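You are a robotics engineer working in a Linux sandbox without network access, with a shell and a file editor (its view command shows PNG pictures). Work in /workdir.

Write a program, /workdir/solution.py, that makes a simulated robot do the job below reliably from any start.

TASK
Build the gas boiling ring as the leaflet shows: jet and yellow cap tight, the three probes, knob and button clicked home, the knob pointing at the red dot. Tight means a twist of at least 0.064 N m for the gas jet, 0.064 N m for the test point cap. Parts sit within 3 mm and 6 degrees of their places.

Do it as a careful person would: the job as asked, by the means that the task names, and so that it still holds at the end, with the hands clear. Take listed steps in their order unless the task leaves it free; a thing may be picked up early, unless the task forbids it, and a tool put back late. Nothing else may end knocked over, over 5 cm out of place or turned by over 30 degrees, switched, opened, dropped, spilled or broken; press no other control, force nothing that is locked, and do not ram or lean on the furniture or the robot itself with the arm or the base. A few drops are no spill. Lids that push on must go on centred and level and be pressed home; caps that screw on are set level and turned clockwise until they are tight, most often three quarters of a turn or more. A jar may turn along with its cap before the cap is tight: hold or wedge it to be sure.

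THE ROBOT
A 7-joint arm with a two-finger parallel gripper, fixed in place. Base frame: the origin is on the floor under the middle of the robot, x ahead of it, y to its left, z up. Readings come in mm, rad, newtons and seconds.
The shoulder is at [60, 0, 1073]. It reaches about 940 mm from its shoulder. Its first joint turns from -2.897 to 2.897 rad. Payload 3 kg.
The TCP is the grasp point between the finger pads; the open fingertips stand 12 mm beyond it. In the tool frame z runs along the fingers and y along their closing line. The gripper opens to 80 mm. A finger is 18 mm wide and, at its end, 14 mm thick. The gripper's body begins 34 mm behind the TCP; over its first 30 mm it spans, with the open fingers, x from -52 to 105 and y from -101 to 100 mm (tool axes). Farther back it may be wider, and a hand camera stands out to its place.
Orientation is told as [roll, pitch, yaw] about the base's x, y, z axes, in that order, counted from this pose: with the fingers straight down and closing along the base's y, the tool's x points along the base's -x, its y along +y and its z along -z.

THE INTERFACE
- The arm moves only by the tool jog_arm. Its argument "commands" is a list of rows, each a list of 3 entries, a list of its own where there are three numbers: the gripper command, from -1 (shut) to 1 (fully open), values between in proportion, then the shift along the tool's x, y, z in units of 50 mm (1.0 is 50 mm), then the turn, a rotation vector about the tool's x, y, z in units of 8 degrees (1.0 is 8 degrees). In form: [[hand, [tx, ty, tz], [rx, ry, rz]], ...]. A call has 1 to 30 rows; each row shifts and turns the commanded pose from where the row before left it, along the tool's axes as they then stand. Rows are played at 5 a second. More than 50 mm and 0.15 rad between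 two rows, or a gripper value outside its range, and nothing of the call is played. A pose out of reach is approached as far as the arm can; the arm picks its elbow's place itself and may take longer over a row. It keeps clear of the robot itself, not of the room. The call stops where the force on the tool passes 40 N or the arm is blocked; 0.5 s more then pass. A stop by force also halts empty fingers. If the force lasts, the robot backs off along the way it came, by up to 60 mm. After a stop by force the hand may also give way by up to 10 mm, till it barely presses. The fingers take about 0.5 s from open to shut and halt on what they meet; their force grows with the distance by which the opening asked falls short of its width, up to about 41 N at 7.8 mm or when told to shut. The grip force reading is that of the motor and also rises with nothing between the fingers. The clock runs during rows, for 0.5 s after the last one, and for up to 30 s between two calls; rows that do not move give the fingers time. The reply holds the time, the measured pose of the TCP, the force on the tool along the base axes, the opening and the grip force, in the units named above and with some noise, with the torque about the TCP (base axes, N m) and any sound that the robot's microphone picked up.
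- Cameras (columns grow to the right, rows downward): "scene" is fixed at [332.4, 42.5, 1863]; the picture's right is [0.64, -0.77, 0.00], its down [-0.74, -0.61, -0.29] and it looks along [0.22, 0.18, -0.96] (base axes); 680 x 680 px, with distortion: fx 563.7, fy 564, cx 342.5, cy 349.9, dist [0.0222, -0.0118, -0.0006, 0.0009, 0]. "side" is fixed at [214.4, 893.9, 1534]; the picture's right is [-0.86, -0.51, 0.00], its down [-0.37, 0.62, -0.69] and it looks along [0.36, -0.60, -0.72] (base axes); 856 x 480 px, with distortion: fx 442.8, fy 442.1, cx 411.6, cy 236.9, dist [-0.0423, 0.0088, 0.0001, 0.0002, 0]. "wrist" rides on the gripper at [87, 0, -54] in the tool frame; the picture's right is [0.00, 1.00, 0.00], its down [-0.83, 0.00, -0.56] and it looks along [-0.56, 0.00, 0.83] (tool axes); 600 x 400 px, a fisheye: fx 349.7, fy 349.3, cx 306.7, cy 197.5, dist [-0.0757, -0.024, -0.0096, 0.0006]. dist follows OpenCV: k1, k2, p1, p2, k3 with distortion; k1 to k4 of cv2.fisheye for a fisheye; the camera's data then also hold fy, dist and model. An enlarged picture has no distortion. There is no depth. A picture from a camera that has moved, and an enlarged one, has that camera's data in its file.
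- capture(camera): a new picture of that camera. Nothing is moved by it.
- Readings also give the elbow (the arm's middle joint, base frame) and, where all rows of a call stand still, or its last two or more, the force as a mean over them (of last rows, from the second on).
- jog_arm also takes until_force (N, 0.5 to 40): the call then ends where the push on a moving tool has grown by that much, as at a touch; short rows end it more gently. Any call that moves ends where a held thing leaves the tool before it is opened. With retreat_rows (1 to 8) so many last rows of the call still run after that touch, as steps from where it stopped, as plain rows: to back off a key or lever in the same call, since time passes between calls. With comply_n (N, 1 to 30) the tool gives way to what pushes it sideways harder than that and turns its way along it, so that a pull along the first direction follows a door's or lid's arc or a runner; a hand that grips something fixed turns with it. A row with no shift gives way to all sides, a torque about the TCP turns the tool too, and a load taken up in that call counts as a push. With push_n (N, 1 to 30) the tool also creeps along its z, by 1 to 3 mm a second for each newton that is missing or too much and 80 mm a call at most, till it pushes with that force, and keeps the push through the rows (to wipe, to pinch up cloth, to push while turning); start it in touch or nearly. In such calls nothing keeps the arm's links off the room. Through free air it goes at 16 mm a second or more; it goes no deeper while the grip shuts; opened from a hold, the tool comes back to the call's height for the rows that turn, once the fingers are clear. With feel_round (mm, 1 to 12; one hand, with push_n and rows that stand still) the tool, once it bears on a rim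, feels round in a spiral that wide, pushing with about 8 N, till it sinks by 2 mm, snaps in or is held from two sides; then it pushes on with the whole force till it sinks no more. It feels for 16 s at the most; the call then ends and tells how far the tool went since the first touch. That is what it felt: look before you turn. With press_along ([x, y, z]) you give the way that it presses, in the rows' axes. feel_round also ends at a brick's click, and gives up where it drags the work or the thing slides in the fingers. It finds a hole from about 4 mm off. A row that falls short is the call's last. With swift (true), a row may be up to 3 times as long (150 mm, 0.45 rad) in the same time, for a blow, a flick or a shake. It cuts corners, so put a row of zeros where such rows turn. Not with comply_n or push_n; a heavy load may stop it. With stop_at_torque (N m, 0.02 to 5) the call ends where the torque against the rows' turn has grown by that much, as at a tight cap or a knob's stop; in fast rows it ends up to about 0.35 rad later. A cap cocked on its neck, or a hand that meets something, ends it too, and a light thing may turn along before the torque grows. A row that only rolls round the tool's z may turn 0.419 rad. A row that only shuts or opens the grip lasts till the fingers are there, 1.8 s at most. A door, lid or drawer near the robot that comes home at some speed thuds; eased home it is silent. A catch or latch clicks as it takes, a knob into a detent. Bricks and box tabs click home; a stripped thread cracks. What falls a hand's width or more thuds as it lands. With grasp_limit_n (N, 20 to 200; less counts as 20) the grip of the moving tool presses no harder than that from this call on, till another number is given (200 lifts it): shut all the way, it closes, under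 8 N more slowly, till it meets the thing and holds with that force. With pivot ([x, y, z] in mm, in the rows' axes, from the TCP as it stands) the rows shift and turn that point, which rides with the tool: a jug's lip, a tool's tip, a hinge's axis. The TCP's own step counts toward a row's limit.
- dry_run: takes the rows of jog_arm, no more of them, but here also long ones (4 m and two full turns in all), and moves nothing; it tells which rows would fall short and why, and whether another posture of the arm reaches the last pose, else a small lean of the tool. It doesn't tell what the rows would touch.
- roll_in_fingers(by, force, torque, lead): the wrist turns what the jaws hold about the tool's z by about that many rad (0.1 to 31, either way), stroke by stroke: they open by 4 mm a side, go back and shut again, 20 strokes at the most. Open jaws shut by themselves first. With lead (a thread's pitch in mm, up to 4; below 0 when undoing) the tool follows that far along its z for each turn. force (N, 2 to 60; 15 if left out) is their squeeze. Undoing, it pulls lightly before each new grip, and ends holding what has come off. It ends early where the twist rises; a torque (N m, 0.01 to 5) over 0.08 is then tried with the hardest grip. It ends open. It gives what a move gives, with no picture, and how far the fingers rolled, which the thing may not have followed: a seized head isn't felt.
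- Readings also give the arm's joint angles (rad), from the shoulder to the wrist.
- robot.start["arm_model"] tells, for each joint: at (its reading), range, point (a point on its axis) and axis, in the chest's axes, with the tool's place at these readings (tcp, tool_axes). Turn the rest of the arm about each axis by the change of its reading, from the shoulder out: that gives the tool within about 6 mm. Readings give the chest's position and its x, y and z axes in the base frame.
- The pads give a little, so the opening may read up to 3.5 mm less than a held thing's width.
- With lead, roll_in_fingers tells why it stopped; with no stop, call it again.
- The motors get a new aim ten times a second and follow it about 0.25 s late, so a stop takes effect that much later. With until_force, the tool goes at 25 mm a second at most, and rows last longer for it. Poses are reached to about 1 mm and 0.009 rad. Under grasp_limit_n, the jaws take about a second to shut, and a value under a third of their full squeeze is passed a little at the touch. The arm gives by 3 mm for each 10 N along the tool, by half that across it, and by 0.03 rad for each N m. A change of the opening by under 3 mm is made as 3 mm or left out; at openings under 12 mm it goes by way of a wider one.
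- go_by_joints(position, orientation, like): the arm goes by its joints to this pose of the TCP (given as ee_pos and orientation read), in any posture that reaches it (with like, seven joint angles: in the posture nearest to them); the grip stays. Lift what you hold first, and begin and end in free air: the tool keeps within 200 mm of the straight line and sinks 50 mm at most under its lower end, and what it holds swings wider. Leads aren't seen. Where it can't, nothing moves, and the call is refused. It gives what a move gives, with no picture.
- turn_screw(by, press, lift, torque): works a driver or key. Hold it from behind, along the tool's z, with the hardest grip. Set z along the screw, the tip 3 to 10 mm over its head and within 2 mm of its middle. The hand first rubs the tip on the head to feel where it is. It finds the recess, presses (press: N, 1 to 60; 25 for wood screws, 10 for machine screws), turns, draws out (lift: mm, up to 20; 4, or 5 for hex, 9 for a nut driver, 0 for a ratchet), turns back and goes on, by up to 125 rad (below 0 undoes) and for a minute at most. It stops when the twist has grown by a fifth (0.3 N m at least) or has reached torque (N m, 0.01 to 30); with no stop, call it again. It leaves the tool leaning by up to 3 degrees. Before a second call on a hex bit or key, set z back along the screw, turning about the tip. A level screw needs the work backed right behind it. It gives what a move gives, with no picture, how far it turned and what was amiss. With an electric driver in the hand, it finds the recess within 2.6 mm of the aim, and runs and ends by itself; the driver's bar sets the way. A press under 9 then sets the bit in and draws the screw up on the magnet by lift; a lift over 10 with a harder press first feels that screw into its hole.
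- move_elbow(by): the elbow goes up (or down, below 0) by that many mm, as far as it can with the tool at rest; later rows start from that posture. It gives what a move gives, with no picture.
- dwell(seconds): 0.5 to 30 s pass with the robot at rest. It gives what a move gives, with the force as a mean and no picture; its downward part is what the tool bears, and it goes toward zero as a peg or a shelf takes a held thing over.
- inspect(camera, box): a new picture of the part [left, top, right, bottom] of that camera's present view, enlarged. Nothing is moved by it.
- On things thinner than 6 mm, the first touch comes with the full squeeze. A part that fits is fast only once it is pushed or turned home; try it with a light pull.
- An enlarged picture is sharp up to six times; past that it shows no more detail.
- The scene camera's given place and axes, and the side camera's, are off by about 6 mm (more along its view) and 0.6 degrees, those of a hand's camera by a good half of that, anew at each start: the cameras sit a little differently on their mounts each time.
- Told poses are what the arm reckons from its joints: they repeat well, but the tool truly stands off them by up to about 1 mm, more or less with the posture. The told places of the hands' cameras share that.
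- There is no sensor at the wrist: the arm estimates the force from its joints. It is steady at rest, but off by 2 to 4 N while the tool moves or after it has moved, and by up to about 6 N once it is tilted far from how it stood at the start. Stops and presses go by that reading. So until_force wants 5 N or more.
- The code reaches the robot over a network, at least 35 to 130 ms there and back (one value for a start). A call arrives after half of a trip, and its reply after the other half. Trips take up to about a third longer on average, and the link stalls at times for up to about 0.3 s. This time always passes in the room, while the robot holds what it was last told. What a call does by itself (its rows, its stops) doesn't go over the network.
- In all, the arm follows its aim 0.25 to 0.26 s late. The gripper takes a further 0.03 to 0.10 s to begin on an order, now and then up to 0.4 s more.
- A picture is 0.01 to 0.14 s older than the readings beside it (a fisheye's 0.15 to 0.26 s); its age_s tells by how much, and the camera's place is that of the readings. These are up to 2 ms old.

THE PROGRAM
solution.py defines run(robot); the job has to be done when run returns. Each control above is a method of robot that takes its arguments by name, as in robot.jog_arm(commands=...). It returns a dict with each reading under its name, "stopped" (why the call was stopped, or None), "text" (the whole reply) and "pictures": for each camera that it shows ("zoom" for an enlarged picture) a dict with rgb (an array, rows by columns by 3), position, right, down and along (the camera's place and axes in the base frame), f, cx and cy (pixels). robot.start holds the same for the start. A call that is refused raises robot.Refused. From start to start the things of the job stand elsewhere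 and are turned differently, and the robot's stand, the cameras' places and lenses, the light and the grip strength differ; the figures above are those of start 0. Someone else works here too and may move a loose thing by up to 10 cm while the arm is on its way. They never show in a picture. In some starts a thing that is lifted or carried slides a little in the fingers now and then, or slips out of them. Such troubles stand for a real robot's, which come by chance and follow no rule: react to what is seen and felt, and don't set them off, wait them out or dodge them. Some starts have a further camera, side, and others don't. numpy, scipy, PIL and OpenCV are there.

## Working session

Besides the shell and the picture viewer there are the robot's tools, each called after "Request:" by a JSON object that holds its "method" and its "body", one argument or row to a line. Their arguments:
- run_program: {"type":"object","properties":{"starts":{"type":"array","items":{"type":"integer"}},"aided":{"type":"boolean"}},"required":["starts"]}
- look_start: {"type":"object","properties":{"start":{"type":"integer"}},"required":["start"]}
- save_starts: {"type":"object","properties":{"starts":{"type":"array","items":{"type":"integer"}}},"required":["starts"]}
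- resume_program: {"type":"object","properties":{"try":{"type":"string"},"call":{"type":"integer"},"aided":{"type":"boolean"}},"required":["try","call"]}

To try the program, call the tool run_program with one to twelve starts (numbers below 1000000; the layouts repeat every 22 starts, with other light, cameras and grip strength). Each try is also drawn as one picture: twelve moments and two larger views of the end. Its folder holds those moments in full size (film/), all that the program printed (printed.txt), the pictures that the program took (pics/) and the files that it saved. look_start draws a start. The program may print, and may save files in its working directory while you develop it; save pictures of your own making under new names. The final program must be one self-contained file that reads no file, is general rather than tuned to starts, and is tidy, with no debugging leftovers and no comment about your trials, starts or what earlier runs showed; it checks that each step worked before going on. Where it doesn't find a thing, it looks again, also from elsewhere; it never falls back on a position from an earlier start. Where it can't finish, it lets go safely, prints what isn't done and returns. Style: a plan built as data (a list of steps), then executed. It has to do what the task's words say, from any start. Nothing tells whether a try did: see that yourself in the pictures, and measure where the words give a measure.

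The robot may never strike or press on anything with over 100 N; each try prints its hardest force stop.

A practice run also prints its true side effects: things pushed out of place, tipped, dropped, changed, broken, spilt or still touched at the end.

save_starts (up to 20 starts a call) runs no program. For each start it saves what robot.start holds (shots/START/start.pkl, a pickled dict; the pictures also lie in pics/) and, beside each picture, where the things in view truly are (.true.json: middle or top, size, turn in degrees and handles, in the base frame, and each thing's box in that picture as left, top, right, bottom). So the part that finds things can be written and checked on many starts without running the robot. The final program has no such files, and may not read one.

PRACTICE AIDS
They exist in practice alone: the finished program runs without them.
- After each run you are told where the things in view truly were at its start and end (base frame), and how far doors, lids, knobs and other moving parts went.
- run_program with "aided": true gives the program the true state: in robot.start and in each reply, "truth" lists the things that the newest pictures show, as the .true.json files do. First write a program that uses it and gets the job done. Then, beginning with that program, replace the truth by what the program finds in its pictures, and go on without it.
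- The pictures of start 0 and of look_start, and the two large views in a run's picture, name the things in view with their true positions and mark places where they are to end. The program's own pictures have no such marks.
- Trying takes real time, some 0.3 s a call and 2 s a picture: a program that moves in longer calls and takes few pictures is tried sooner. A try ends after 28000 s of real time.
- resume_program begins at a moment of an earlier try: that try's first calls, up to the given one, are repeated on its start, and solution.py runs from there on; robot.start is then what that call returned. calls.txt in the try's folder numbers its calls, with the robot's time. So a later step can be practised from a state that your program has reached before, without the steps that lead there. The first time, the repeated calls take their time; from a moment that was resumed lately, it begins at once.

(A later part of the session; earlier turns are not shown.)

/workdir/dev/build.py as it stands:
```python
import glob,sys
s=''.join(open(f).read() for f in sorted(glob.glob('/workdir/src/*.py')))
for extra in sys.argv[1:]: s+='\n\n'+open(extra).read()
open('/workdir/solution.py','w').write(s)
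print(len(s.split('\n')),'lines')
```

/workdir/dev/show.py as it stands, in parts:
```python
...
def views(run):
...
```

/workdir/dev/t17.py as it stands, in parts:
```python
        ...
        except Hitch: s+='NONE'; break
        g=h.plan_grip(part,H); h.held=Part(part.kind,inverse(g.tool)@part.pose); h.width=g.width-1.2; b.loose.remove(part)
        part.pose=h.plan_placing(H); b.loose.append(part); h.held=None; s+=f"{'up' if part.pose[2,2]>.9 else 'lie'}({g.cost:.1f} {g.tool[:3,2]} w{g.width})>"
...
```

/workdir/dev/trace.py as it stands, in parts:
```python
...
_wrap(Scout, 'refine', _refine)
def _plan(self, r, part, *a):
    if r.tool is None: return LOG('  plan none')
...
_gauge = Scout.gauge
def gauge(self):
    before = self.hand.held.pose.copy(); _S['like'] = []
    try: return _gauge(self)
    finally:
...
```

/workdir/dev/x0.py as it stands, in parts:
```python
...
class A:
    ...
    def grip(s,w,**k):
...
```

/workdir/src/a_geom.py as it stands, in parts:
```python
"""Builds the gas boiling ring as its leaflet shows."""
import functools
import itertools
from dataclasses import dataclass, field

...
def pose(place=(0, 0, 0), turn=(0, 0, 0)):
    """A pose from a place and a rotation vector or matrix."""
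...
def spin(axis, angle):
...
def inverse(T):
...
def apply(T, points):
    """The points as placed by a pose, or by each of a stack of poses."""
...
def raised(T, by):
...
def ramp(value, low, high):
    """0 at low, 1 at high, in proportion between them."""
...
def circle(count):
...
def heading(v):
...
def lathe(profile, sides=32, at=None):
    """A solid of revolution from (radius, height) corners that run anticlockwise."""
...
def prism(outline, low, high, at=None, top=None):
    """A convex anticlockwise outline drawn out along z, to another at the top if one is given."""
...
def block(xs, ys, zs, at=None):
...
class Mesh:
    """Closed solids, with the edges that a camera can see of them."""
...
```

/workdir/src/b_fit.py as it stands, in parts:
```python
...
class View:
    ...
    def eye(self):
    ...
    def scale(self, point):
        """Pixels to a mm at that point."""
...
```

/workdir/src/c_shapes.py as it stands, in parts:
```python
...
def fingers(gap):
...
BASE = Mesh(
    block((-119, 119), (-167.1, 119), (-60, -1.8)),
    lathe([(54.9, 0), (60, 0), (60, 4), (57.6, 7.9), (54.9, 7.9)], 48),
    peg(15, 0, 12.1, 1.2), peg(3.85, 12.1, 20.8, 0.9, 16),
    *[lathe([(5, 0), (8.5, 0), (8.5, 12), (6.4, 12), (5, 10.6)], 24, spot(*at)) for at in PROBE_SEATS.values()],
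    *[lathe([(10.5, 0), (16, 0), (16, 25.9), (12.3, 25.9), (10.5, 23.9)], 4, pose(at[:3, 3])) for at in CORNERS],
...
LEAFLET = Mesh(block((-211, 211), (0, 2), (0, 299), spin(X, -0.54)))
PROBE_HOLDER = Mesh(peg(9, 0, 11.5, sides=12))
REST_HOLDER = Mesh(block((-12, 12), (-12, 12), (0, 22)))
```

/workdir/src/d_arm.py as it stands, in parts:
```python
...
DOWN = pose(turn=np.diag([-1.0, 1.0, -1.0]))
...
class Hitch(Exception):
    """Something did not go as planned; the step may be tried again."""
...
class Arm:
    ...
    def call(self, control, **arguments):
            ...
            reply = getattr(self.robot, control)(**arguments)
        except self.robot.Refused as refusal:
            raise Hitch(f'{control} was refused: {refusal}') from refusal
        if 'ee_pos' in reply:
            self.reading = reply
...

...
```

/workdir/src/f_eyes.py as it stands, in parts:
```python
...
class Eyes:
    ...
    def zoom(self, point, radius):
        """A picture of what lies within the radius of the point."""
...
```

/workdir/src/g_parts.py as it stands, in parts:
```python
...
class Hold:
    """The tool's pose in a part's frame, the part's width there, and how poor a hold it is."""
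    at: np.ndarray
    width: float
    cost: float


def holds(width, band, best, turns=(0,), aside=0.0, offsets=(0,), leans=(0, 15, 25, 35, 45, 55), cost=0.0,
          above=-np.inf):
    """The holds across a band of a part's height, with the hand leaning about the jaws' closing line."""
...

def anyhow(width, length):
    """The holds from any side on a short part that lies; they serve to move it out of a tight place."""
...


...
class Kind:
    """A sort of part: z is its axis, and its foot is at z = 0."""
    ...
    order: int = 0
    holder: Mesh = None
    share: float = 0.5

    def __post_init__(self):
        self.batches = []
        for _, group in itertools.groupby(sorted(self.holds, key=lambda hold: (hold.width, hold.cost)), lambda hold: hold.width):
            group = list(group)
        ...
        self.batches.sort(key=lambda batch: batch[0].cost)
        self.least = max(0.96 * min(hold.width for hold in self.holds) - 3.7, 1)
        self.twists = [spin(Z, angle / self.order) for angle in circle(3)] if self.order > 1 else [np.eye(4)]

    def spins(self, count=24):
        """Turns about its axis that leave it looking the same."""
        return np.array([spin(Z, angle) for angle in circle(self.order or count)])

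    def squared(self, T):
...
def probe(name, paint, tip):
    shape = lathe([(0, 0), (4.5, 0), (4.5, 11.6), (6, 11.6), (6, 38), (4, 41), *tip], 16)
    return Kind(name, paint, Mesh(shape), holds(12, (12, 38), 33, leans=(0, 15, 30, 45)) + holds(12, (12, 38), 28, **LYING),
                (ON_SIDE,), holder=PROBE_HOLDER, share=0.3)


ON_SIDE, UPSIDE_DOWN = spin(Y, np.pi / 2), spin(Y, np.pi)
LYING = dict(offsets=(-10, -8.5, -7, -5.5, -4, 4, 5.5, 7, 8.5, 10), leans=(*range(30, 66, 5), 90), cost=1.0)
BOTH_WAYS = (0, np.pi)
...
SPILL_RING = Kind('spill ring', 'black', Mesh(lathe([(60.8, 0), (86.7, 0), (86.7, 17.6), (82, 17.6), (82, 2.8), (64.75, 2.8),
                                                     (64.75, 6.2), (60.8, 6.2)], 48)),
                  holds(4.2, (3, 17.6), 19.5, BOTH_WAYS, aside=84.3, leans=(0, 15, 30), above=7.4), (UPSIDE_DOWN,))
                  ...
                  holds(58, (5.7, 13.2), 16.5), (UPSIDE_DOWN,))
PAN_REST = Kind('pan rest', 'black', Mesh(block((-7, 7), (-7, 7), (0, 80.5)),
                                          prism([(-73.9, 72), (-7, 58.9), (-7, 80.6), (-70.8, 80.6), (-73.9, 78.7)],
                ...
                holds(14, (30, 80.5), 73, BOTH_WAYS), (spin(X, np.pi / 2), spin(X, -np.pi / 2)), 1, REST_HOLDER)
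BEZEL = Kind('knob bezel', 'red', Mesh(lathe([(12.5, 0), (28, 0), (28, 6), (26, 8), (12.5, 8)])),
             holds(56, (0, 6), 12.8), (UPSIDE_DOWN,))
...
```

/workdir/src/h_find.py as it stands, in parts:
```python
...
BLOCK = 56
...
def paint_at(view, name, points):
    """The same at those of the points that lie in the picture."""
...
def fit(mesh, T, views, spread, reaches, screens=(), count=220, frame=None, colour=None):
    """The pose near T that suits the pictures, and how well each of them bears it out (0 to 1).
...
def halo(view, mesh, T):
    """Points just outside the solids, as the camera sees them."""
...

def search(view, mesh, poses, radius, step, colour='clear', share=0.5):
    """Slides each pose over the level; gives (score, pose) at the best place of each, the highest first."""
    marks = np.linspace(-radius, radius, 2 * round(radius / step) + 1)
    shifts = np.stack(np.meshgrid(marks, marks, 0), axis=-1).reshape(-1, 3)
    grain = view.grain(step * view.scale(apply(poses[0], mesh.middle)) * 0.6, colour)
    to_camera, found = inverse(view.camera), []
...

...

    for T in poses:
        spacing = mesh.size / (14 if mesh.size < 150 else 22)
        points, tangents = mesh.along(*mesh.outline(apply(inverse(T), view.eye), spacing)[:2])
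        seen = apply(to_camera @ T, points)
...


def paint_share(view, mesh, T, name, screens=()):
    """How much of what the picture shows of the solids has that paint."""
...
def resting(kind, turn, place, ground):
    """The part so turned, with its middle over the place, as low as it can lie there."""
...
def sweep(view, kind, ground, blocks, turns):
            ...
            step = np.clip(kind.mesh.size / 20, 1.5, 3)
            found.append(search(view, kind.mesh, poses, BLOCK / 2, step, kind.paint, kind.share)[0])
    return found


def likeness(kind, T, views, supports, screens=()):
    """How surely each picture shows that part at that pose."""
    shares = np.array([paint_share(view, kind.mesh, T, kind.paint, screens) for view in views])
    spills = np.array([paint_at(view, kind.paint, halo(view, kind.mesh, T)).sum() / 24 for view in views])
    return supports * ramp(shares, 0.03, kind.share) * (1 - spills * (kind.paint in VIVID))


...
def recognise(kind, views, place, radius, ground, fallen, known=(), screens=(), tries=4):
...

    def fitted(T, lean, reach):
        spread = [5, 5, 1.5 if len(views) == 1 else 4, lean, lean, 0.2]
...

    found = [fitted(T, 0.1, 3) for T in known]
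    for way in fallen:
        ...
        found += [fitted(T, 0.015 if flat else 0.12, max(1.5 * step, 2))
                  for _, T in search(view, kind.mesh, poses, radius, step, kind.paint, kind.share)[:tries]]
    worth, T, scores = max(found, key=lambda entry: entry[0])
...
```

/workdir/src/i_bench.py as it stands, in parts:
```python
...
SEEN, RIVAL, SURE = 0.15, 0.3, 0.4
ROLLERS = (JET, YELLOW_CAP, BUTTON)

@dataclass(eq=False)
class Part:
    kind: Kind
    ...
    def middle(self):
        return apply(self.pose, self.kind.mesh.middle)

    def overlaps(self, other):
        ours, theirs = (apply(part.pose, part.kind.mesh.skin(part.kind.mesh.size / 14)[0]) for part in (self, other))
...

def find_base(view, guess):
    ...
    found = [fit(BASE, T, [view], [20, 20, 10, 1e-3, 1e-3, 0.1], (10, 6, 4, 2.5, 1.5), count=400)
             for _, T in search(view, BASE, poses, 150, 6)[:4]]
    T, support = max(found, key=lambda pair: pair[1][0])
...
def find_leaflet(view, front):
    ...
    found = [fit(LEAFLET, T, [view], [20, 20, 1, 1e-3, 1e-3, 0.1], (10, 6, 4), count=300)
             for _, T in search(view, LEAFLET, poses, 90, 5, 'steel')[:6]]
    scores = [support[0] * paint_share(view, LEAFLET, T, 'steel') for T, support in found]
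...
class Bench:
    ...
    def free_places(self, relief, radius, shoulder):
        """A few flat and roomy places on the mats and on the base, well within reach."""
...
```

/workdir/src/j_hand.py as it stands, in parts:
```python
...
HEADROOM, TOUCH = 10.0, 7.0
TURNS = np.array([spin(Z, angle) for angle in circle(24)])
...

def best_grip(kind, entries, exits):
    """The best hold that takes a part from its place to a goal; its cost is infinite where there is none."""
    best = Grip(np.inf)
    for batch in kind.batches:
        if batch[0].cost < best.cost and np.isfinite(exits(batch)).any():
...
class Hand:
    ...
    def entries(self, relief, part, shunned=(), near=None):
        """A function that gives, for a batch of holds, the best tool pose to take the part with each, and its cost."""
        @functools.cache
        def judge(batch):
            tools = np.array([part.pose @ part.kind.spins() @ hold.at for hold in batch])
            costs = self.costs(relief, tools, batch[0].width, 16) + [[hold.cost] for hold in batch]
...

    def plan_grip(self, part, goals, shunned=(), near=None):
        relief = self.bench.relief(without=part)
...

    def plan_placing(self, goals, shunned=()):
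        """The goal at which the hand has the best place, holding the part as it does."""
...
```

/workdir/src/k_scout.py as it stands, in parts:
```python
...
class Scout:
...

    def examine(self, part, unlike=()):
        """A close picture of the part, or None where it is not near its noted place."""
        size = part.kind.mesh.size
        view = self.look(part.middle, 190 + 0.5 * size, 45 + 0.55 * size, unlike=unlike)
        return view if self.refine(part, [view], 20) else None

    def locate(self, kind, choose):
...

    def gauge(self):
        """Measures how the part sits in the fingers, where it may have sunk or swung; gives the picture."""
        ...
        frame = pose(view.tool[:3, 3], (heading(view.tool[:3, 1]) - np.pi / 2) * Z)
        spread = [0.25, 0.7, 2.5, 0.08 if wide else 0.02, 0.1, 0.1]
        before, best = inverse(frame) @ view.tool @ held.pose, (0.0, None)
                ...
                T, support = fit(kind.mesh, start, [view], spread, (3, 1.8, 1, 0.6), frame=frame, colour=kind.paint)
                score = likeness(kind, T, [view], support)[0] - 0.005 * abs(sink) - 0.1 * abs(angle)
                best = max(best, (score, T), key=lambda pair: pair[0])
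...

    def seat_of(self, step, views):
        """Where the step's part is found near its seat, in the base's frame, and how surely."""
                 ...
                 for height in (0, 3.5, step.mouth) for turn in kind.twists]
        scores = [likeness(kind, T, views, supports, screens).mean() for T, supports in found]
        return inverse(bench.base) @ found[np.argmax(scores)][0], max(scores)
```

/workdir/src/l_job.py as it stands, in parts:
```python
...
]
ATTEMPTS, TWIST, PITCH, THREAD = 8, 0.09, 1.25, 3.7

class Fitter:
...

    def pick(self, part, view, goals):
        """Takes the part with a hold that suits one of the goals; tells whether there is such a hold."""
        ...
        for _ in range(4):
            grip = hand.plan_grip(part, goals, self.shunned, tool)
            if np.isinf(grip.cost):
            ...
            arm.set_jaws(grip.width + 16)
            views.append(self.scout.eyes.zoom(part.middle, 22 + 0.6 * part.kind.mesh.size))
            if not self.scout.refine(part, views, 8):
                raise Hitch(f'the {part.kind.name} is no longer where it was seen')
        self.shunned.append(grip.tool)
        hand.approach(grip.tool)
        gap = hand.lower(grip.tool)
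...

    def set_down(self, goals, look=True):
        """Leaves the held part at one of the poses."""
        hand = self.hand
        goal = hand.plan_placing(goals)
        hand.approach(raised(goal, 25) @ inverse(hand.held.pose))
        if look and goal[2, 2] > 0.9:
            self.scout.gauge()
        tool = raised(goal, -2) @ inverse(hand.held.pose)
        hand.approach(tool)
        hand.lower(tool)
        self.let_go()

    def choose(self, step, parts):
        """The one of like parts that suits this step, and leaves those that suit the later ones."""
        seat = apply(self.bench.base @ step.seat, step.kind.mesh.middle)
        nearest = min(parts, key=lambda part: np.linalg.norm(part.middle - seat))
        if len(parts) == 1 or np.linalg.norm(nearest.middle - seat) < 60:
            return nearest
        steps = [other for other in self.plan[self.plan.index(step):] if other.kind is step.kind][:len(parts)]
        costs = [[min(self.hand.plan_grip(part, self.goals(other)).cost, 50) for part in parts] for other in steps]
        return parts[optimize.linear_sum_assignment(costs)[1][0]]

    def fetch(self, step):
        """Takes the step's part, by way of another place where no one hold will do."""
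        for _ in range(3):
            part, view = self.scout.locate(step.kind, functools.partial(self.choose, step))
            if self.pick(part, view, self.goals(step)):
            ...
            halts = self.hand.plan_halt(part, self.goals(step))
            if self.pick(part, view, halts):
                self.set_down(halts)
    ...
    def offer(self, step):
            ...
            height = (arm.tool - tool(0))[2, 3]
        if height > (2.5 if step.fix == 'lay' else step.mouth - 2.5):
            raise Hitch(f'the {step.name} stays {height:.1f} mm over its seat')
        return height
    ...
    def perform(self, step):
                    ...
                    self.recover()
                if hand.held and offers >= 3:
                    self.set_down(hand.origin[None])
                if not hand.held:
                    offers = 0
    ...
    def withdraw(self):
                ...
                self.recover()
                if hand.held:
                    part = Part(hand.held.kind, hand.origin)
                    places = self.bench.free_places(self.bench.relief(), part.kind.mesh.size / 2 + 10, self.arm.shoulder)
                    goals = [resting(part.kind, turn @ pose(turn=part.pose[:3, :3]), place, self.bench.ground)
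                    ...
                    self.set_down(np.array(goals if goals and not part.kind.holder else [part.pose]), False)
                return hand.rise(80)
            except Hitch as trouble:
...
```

View /workdir/v/a.png

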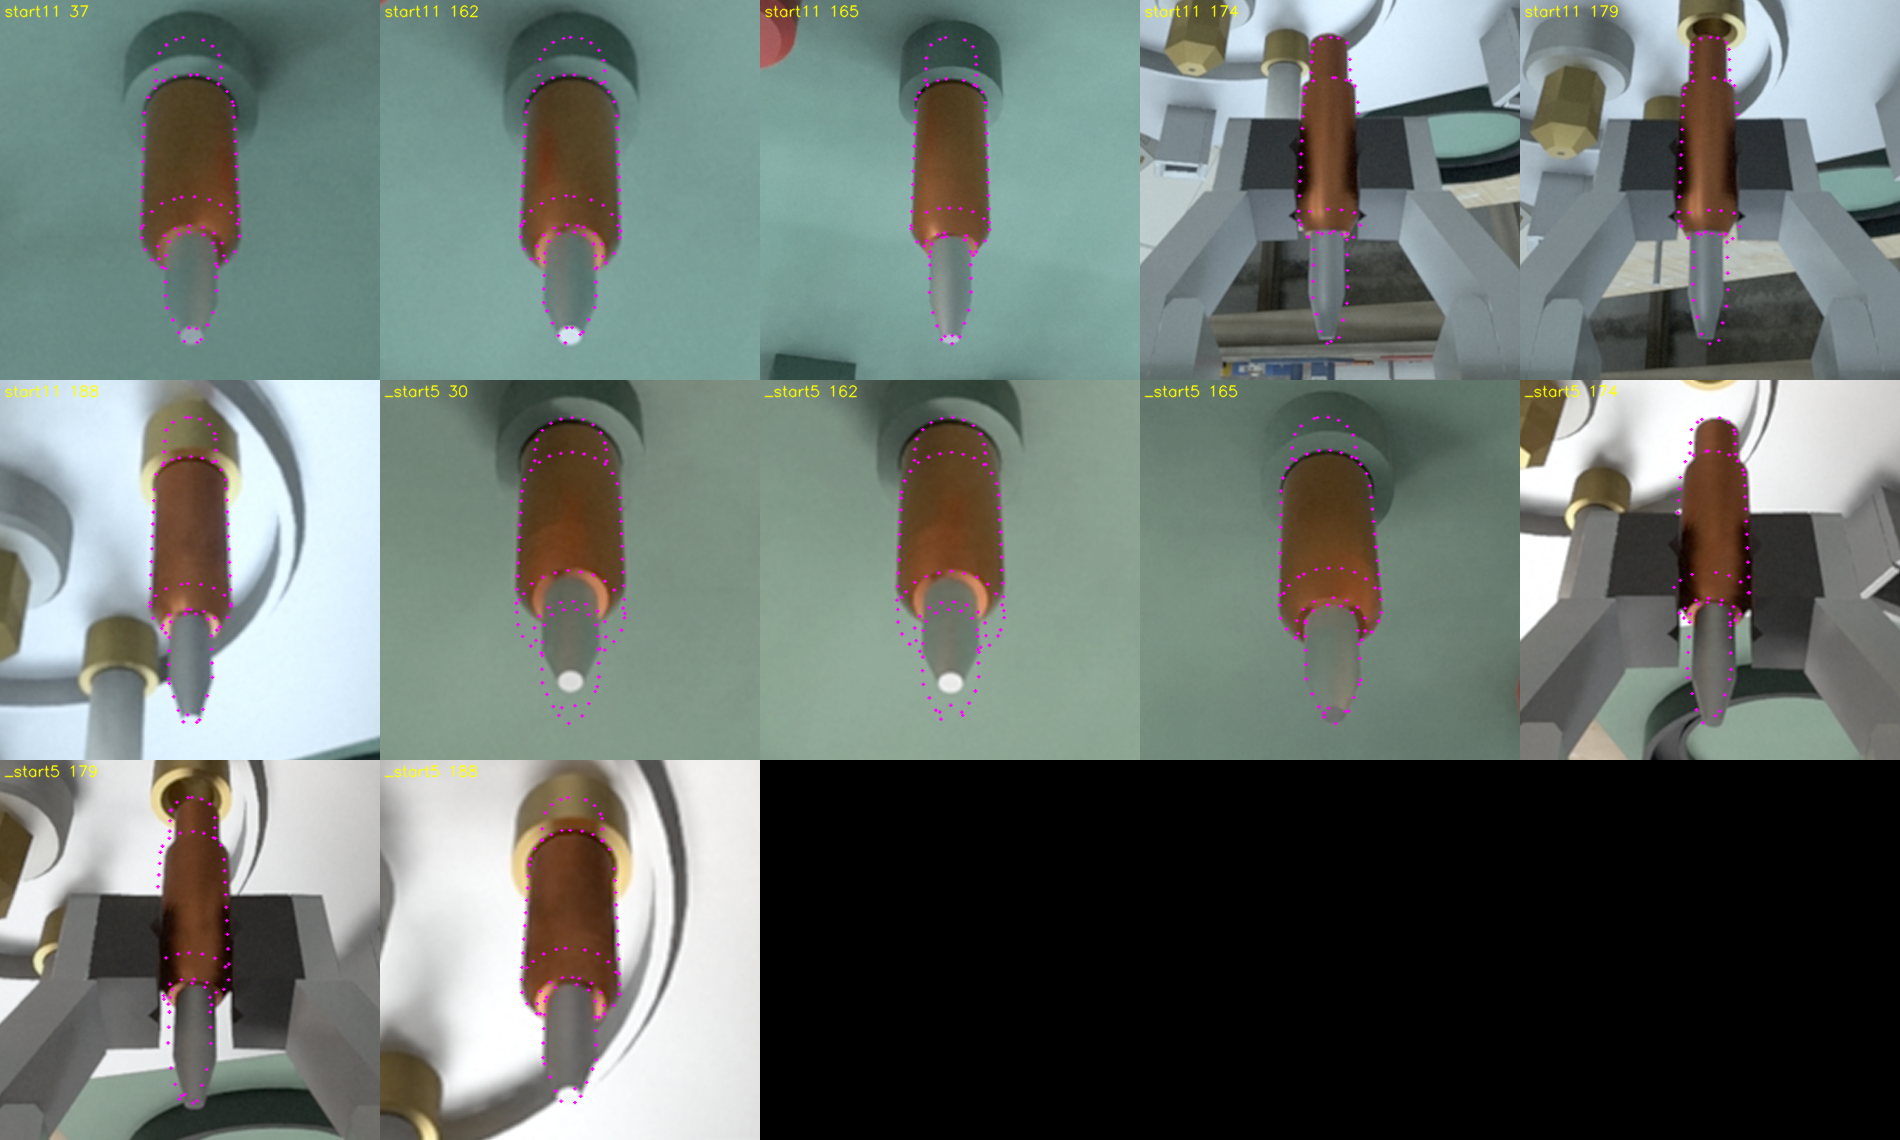

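```bash
cd /workdir && cp -r src /workdir/dev/src_023 && python - <<'E'
import re
def sub(f,a,b,n=1):
    s=open(f).read(); assert s.count(a)>=1,(f,a); open(f,'w').write(s.replace(a,b) if n==0 else s.replace(a,b,n))
sub('src/a_geom.py','from dataclasses import dataclass, field','from dataclasses import dataclass')
# refresh after a refusal
sub('src/d_arm.py',"""        except self.robot.Refused as refusal:
""","""        except self.robot.Refused as refusal:
            self.reading = self.robot.dwell(seconds=0.5)
""")
g='src/g_parts.py'
s=open(g).read()
a=s.index('def anyhow('); b=s.index('@dataclass(eq=False)\nclass Kind')
s=s[:a]+'''def makeshift(kind, T):
    """The holds from any side on a short part as it lies; they serve to move it out of a tight place."""
    middle, found = apply(T, kind.mesh.middle), []
    line = apply(T, np.linspace(2, 14, 13)[:, None] * Z)
    for yaw, lean, depth in itertools.product(circle(24), np.radians([0, -15, 15, -30, 30, -45, 45]), (4.8, 2.5, 0)):
        tool = pose(middle, (heading(T[:, 2]) + yaw) * Z) @ spin(Y, lean) @ DOWN @ pose(-6 * Z)
        tool = raised(tool, middle[2] - depth - apply(tool, fingers(0).corners)[:, 2].min())
        x, y, z = apply(inverse(tool), line).T
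        touch = np.sum((np.abs(x) < 8) & (z < 9.5))
        if touch >= (3 if np.ptp(y) < 4 else len(line) - 3):
            at = inverse(T) @ tool
            width = 2 * round(np.ptp(apply(inverse(at), kind.mesh.corners)[:, 1]) / 2)
            found.append(Hold(at, width, 12 + 3 * abs(np.sin(2 * yaw)) + 2 * lean ** 2 - depth, 1))
    return found


def batched(holds, size):
    """The holds in batches of one width each, the best first."""
    batches = []
    for _, group in itertools.groupby(sorted(holds, key=lambda hold: (hold.width, hold.cost)), lambda hold: hold.width):
        group = list(group)
        batches += [tuple(group[first:first + size]) for first in range(0, len(group), size)]
    return sorted(batches, key=lambda batch: batch[0].cost)


'''+s[b:]
s=s.replace('''    """The tool's pose in a part's frame, the part's width there, and how poor a hold it is."""
    at: np.ndarray
    width: float
    cost: float
''','''    """The tool's pose in a part's frame, the part's width there, how poor a hold it is, and from how many sides at most."""
    at: np.ndarray
    width: float
    cost: float
    sides: int = 24
''')
a=s.index("        self.batches = []\n"); b=s.index("        self.least =")
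s=s[:a]+"        self.batches = batched(self.holds, 12)\n"+s[b:]
s=s.replace('''    holder: Mesh = None
    share''','''    holder: Mesh = None
    stub: Mesh = None
    share''')
s=s.replace('''    def spins(self, count=24):
        """Turns about its axis that leave it looking the same."""
        return np.array([spin(Z, angle) for angle in circle(self.order or count)])
''','''    def spins(self):
        """Turns about its axis that leave it looking the same."""
        return np.array([spin(Z, angle) for angle in circle(self.order or 24)])

    def shown(self, T):
        """What is to be seen of it on the bench, where it stands in a holder if it needs one."""
        return self.stub if self.holder and T[2, 2] > 0.9 else self.mesh
''')
s=s.replace('''    shape = lathe([(0, 0), (4.5, 0), (4.5, 11.6), (6, 11.6), (6, 38), (4, 41), *tip], 16)
    return Kind(name, paint, Mesh(shape), holds(12, (12, 38), 33, leans=(0, 15, 30, 45)) + holds(12, (12, 38), 28, **LYING),
                (ON_SIDE,), holder=PROBE_HOLDER, share=0.3)
''','''    sleeve = [(6, 11.6), (6, 38), (4, 41), *tip]
    return Kind(name, paint, Mesh(lathe([(0, 0), (4.5, 0), (4.5, 11.6), *sleeve], 16)),
                holds(12, (12, 38), 33, leans=(0, 15, 30, 45)) + holds(12, (12, 38), 28, **LYING), (ON_SIDE,),
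                holder=PROBE_HOLDER, stub=Mesh(lathe([(0, 11.6), *sleeve], 16)), share=0.3)


def pan_rest(foot):
    return Mesh(block((-7, 7), (-7, 7), (foot, 80.5)),
                prism([(-73.9, 72), (-7, 58.9), (-7, 80.6), (-70.8, 80.6), (-73.9, 78.7)], -6, 6, spin(X, np.pi / 2)))
''')
a=s.index("PAN_REST = Kind("); b=s.index("BEZEL = Kind(")
s=s[:a]+'''PAN_REST = Kind('pan rest', 'black', pan_rest(0), holds(14, (30, 80.5), 73, BOTH_WAYS),
                (spin(X, np.pi / 2), spin(X, -np.pi / 2)), 1, REST_HOLDER, pan_rest(22))
'''+s[b:]
s=re.sub(r' \+ anyhow\(\d+, \d+\)','',s)
open(g,'w').write(s)

h='src/h_find.py'
sub(h,"found.append(search(view, kind.mesh, poses, BLOCK / 2, step, kind.paint, kind.share)[0])","found.append(search(view, kind.shown, poses, BLOCK / 2, step, kind.paint, kind.share)[0])")
s=open(h).read()
s=s.replace('''def search(view, mesh, poses, radius, step, colour='clear', share=0.5):
    """Slides each pose over the level; gives (score, pose) at the best place of each, the highest first."""
''','''def search(view, shape, poses, radius, step, colour='clear', share=0.5):
    """Slides the shape in each pose over the level; gives (score, pose) at the best place of each, the highest first."""
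''').replace("view.scale(apply(poses[0], mesh.middle))","view.scale(apply(poses[0], shape(poses[0]).middle))").replace('''    for T in poses:
        spacing = mesh.size / (14''','''    for T in poses:
        mesh = shape(T)
        spacing = mesh.size / (14''')
s=s.replace('''def likeness(kind, T, views, supports, screens=()):
    """How surely each picture shows that part at that pose."""
    shares = np.array([paint_share(view, kind.mesh, T, kind.paint, screens) for view in views])
    spills = np.array([paint_at(view, kind.paint, halo(view, kind.mesh, T)).sum() / 24 for view in views])
''','''def likeness(kind, mesh, T, views, supports, screens=()):
    """How surely each picture shows that part at that pose."""
    shares = np.array([paint_share(view, mesh, T, kind.paint, screens) for view in views])
    spills = np.array([paint_at(view, kind.paint, halo(view, mesh, T)).sum() / 24 for view in views])
''')
a=s.index("    def fitted(T, lean, reach):"); b=s.index("    found = [fitted(T, 0.1, 3)")
t=s[a:b].replace("kind.mesh","mesh").replace("        spread = [","        mesh, spread = kind.shown(T), [").replace("likeness(kind, T","likeness(kind, mesh, T")
s=s[:a]+t+s[b:]
s=s.replace("search(view, kind.mesh, poses, radius","search(view, kind.shown, poses, radius")
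open(h,'w').write(s)
i='src/i_bench.py'
sub(i,"search(view, BASE, poses","search(view, lambda T: BASE, poses"); sub(i,"search(view, LEAFLET, poses","search(view, lambda T: LEAFLET, poses")

j='src/j_hand.py'
sub(j,"def best_grip(kind, entries, exits):","def best_grip(batches, entries, exits):")
sub(j,"    for batch in kind.batches:","    for batch in batches:")
sub(j,"part.pose @ part.kind.spins() @ hold.at","part.pose @ spins[:hold.sides] @ hold.at")
sub(j,'''and its cost."""
        @functools.cache''','''and its cost."""
        spins = part.kind.spins()

        @functools.cache''')
s=open(j).read()
a=s.index("    def plan_grip("); b=s.index("    def plan_placing(")
s=s[:a]+'''    def plan_grip(self, part, goals, shunned=(), near=None, anyhow=False):
        relief = self.bench.relief(without=part)
        return best_grip(part.batches(anyhow), self.entries(relief, part, shunned, near), self.exits(relief, goals))

    def plan_halt(self, part, goals):
        """Poses in which the part can be set down, to be taken again for one of the goals or for a further halt."""
        relief, kind, batches = self.bench.relief(without=part), part.kind, part.batches(anyhow=True)
        here, onward = self.entries(relief, part), self.exits(relief, goals)
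        places = self.bench.free_places(relief, kind.mesh.size / 2 + 10, self.arm.shoulder)
        standing = [resting(kind, np.eye(4), place, relief) for place in places if not kind.holder]
        lying = [resting(kind, spin(Z, yaw) @ fall, place, relief)
                 for place in places for fall in kind.falls if fall[2, 2] > -0.9 for yaw in circle(8)]
        to_stand = self.exits(relief, np.reshape([T @ TURNS[::2] for T in standing[:3]], (-1, 4, 4)))
        for halts, exits in ((standing, onward), (lying, onward), (lying, to_stand)):
            costs = [best_grip(kind.batches, self.entries(relief, Part(kind, T)), exits).cost for T in halts]
            for cost, T in sorted(zip(costs, halts), key=lambda pair: pair[0])[:16]:
                poses = T @ (kind.spins() if halts is lying else TURNS)
                if np.isfinite(cost) and np.isfinite(best_grip(batches, here, self.exits(relief, poses)).cost):
                    return poses
        for place in places:
            poses = np.array([resting(kind, turn @ pose(turn=part.pose[:3, :3]), place, relief) for turn in TURNS])
            if np.isfinite(best_grip(batches, here, self.exits(relief, poses)).cost):
                return poses
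        raise Hitch(f'no hold takes the {kind.name} to its seat')

'''+s[b:]
open(j,'w').write(s)
sub(i,'''    def overlaps(self, other):''','''    def batches(self, anyhow):
        """The holds on it, with the makeshift ones if it is only to be moved."""
        lies = anyhow and self.kind in ROLLERS and abs(self.pose[2, 2]) < 0.9
        return self.kind.batches + batched(makeshift(self.kind, self.pose) if lies else [], 48)

    def overlaps(self, other):''')

k='src/k_scout.py'
s=open(k).read()
a=s.index("    def gauge(self):"); b=s.index("    def seat_of(")
s=s[:a]+'''    def gauge(self, doubt=0.1):
        """Measures how the part sits in the fingers; gives the picture.

        It is taken to have sunk or swung only where the picture bears that out better by more than the doubt."""
        held = self.hand.held
        kind, wide = held.kind, held.kind is SPILL_RING
        view = self.eyes.zoom(self.hand.arm.tool[:3, 3] + 0.3 * (self.hand.carried - self.hand.arm.tool)[:3, 3], 100)
        frame = pose(view.tool[:3, 3], (heading(view.tool[:3, 1]) - np.pi / 2) * Z)
        before = inverse(frame) @ view.tool @ held.pose

        def best_of(sinks, swings, turns, spread):
            for sink, angle, turn, twist in itertools.product(sinks, swings, turns, kind.twists):
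                start = frame @ pose(-sink * Z, angle * Y) @ spin(Z, turn) @ before @ twist
                T, support = fit(kind.mesh, start, [view], spread, (3, 1.8, 1, 0.6), frame=frame, colour=kind.paint)
                yield likeness(kind, kind.mesh, T, [view], support)[0] - 0.005 * abs(sink) - 0.1 * abs(angle), T

        score, T = max(best_of([0], [0], [0], [0.5, 0.3, 0.8, 0.003, 0.003, 0.05]), key=lambda pair: pair[0])
        for sinks, swings in (((0, 3, -2), (0, 0.15, -0.15)), ((0, 4, 8, 12), np.arange(-1.35, 1.4, 0.3))):
            turns, spread = (0, -0.07, 0.07, -0.14, 0.14)[:5 if wide else 1], [0.25, 0.7, 2.5, 0.08 if wide else 0.02, 0.1, 0.1]
            other = max(best_of(sinks, swings, turns, spread), key=lambda pair: pair[0])
            if other[0] > score + (0 if wide else doubt * ramp(score, 0, 2 * SEEN)):
                score, T = other
            if score > 2 * SEEN:
                break
        if score < 0.7 * SEEN:
            raise Hitch(f'the {kind.name} is not seen in the fingers')
        held.pose = inverse(view.tool) @ T
        return view

'''+s[b:]
s=s.replace("likeness(kind, T, views, supports, screens)","likeness(kind, kind.mesh, T, views, supports, screens)")
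open(k,'w').write(s)

l='src/l_job.py'
sub(l,"def pick(self, part, view, goals):","def pick(self, part, view, goals, anyhow=False):")
sub(l,"self.shunned, tool)","self.shunned, tool, anyhow)")
sub(l,'''            views.append(self.scout.eyes.zoom(part.middle, 22 + 0.6 * part.kind.mesh.size))
            if not self.scout.refine(part, views, 8):
                raise Hitch(f'the {part.kind.name} is no longer where it was seen')
        self.shunned.append(grip.tool)
''','''            view = self.scout.eyes.zoom(part.middle, 22 + 0.6 * part.kind.mesh.size)
            if not self.scout.refine(part, [*views, view], 8):
                view = self.scout.examine(part, views)
            if not view:
                raise Hitch(f'the {part.kind.name} is no longer where it was seen')
            views.append(view)
        self.shunned.append(grip.tool)
''')
sub(l,"if self.pick(part, view, halts):","if self.pick(part, view, halts, anyhow=True):")
sub(k,'''    def examine(self, part, unlike=()):
        """A close picture of the part, or None where it is not near its noted place."""
        size = part.kind.mesh.size
        view = self.look(part.middle, 190 + 0.5 * size, 45 + 0.55 * size, unlike=unlike)
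        return view if self.refine(part, [view], 20) else None
''','''    def examine(self, part, views=()):
        """A close picture of the part from another side than the given ones, or None where it is not near its noted place."""
        size = part.kind.mesh.size
        view = self.look(part.middle, 190 + 0.5 * size, 45 + 0.55 * size, unlike=views)
        return view if self.refine(part, [*views, view], 20) else None
''')
sub(l,'''        if height > (2.5 if step.fix == 'lay' else step.mouth - 2.5):
''','''        if step.fix == 'lay' and step.mouth - 1.5 > height > 2.5:
            height = hand.lower(raised(arm.tool, -height - 2), 2.5 * TOUCH) - 2
        if height > (2.5 if step.fix == 'lay' else step.mouth - 2.5):
''')
sub(l,'''        hand.lower(tool)
        self.let_go()

    def choose''','''        if hand.lower(tool) > 12:
            raise Hitch(f'the {hand.held.kind.name} met something over the bench')
        self.let_go()

    def regauge(self):
        """Measures the held part afresh, over a free place where nothing else is seen behind it."""
        arm, hand = self.arm, self.hand
        for place in self.bench.free_places(self.bench.relief(), 20, arm.shoulder)[:1]:
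            turn = heading(place - arm.shoulder) - heading(hand.carried[:3, 3] - arm.shoulder)
            hand.approach(pose(place + 20 * Z, turn * Z) @ pose(turn=hand.carried[:3, :3]) @ inverse(hand.held.pose))
        self.scout.gauge(doubt=0.02)

    def choose''')
sub(l,'''                if hand.held and offers >= 3:
                    self.set_down(hand.origin[None])
''','''                if hand.held and offers % 2 == 0:
                    self.regauge()
                if hand.held and offers >= 3 and not step.kind.holder:
                    self.set_down(hand.origin[None])
''')
t='dev/trace.py'
sub(t,"def gauge(self):","def gauge(self, *a, **k):"); sub(t,"return _gauge(self)","return _gauge(self, *a, **k)")
sub(t,"def _plan(self, r, part, *a):","def _plan(self, r, part, *a, **k):")
sub('dev/t17.py',"g=h.plan_grip(part,H);","g=h.plan_grip(part,H,anyhow=True);"); sub('dev/t9.py',"g=h.plan_grip(part,H);","g=h.plan_grip(part,H,anyhow=True);")
E
cat dev/t16.py; (python dev/t15.py runs/023_start8 runs/023_start19 & python dev/t15.py runs/023_start5 runs/023_start11; wait); (python dev/t17.py runs/023_start8 runs/023_start19 & python dev/t17.py runs/023_start5 runs/023_start11; wait)
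```

```text
from t15 import *
def load(run):
    F,V,T,TR=redo(run); b=F.bench
    b.loose=[Part(KK[n],P,s) for n,P,s in pickle.load(open(run+'/loose.pkl','rb'))]
    b.holders=[(p.kind.holder,p.pose) for p in b.loose if p.kind.holder]
    return F,V,T,TR
if __name__=='__main__':
  ims=[]
  for run in sys.argv[1:]:
    F,V,T,TR=load(run); b,h=F.bench,F.hand; jet=[p for p in b.loose if p.kind is JET][0]
    vs=[v for n,t,v,s in V if t=='refine' and s[0][0]=='gas jet']
    F.scout.refine(jet,vs[:1],20); print(run,jet.score,err(jet,TR),jet.pose[:3,2])
    r=b.relief(); i,j=r.cells(jet.middle); hh=r.heights[i-80:i+80,j-80:j+80][::-1,::-1]
    ims.append(cv2.resize(cv2.applyColorMap((np.sqrt(np.clip(hh-738,0,200)/200)*255).astype(np.uint8),cv2.COLORMAP_TURBO)[...,::-1],(400,400),interpolation=cv2.INTER_NEAREST))
    g=np.stack(np.meshgrid(np.linspace(160,-160,400)+jet.middle[0],np.linspace(160,-160,400)+jet.middle[1],748,indexing='ij'),-1)[:,:,0]
    ims.append(cv2.remap(T[4].rgb,T[4].project(g).astype(np.float32),None,cv2.INTER_LINEAR)); print(T[4].eye-jet.middle)
    ims.append(draw(vs[0],JET.mesh,jet.pose,100))
    e=h.entries(b.relief(jet),jet); c=np.concatenate([e(x)[1] for x in JET.batches]); print(np.isfinite(c).sum(),len(c),c.min())
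  mont(ims,3,400,'v/a.png',['']*len(ims))
_start5 z 810.7 18 ring:0.57/2/4 ezel:0.54/1/0  cap:0.54/? tton:0.51/1/5 rest:0.51/1/1 rner:0.50/1/2 ring:0.50/1/0 rest:0.49/3/-2 rest:0.48/2/-0  jet:0.48/2/2 rest:0.47/2/-1 body:0.45/0/1 knob:0.42/2/-3  cap:0.42/2/-6 rest:0.41/883/-2 rest:0.34/821/-2 uple:0.30/1/0 iter:0.28/1/1 106s 503 MB
_start8 z 810.2 16  cap:0.62/5/18 ring:0.60/2/1 ezel:0.57/2/0 rest:0.55/2/2 rest:0.54/2/2  cap:0.54/? ring:0.51/3/0 rner:0.50/2/2 tton:0.49/1/4 rest:0.48/2/-1 body:0.47/2/2 knob:0.46/1/3 rest:0.41/532/-1 uple:0.40/1/1  jet:0.39/2/-20 iter:0.32/2/0 108s 436 MB
start19 z 810.8 16  cap:0.65/3/10 ring:0.58/1/1 rest:0.53/2/-1 rest:0.52/1/0 rner:0.51/2/1 tton:0.51/1/5 body:0.51/1/-0 rest:0.50/2/-0  cap:0.50/? ring:0.48/1/0 rest:0.46/2/-1 knob:0.44/2/2 ezel:0.41/3/2  jet:0.38/2/-0 uple:0.36/1/1 iter:0.36/1/1 101s 514 MB
start11 z 809.8 16  cap:0.62/3/2 ring:0.55/2/4 rner:0.52/2/1 rest:0.50/1/-0 rest:0.50/1/-1 rest:0.49/1/-1 rest:0.47/1/-0 body:0.43/2/1 knob:0.43/2/3 ring:0.43/4/0  jet:0.42/6/13  cap:0.41/? ezel:0.40/6/-6 tton:0.39/2/0 uple:0.36/1/3 iter:0.34/2/2 105s 657 MB
runs/023_start8 lie(12.7 [-0.21  0.15 -0.97] w14)>5.3 24
runs/023_start19 lie(9.2 [ 0.14 -0.22 -0.97] w18)>4.5 27
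runs/023_start5 lie(10.8 [-0.  0. -1.] w20)>5.1 27
runs/023_start11 lie(9.3 [-0.12  0.49 -0.87] w18)>4.6 24
```

```bash
cd /workdir && python - <<'E'
l='src/l_job.py'
s=open(l).read()
a=s.index("    def set_down("); b=s.index("    def regauge(")
s=s[:a]+'''    def set_down(self, goals, look=True):
        """Leaves the held part at one of the poses."""
        hand = self.hand
        goal = hand.plan_placing(goals)
        hand.approach(raised(goal, 25) @ inverse(hand.held.pose))
        if look and goal[2, 2] > 0.9:
            self.scout.gauge()
        tool = raised(goal, -2) @ inverse(hand.held.pose)
        hand.approach(tool)
        if hand.lower(tool) > 12 and look:
            raise Hitch(f'the {hand.held.kind.name} met something over the bench')
        self.let_go()

    def put_aside(self):
        """Leaves the held part at a free place, turned as it lay before or else as it hangs now."""
        hand, kind, relief = self.hand, self.hand.held.kind, self.bench.relief()
        places = self.bench.free_places(relief, kind.mesh.size / 2 + 10, self.arm.shoulder)
        for lie in (hand.origin, hand.carried):
            goals = [resting(kind, turn @ pose(turn=lie[:3, :3]), place, relief) for place in places for turn in TURNS]
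            if goals and hand.held:
                with contextlib.suppress(Hitch):
                    self.set_down(np.array(goals), look=False)
        if hand.held:
            self.set_down(hand.origin[None], look=False)

'''+s[b:]
s=s.replace('''                if hand.held and offers % 2 == 0:
                    self.regauge()
                if hand.held and offers >= 3 and not step.kind.holder:
                    self.set_down(hand.origin[None])
''','''                if hand.held and (not offers or offers >= (6 if step.kind.holder else 3)):
                    self.put_aside()
                if hand.held and offers % 2:
                    self.regauge()
''')
a=s.index("                if hand.held:\n                    part = Part(hand.held.kind, hand.origin)"); b=s.index("                return hand.rise(80)")
s=s[:a]+'''                if hand.held:
                    self.put_aside()
'''+s[b:]
s=s.replace("ATTEMPTS, TWIST, PITCH, THREAD = 8,","ATTEMPTS, TWIST, PITCH, THREAD = 12,")
open(l,'w').write(s)
a='src/a_geom.py'; s=open(a).read(); open(a,'w').write(s.replace("import functools","import contextlib\nimport functools",1))
E
python dev/build.py dev/trace.py; python -c "import solution"; rm -f trace.txt
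```

```text
1975 lines
```

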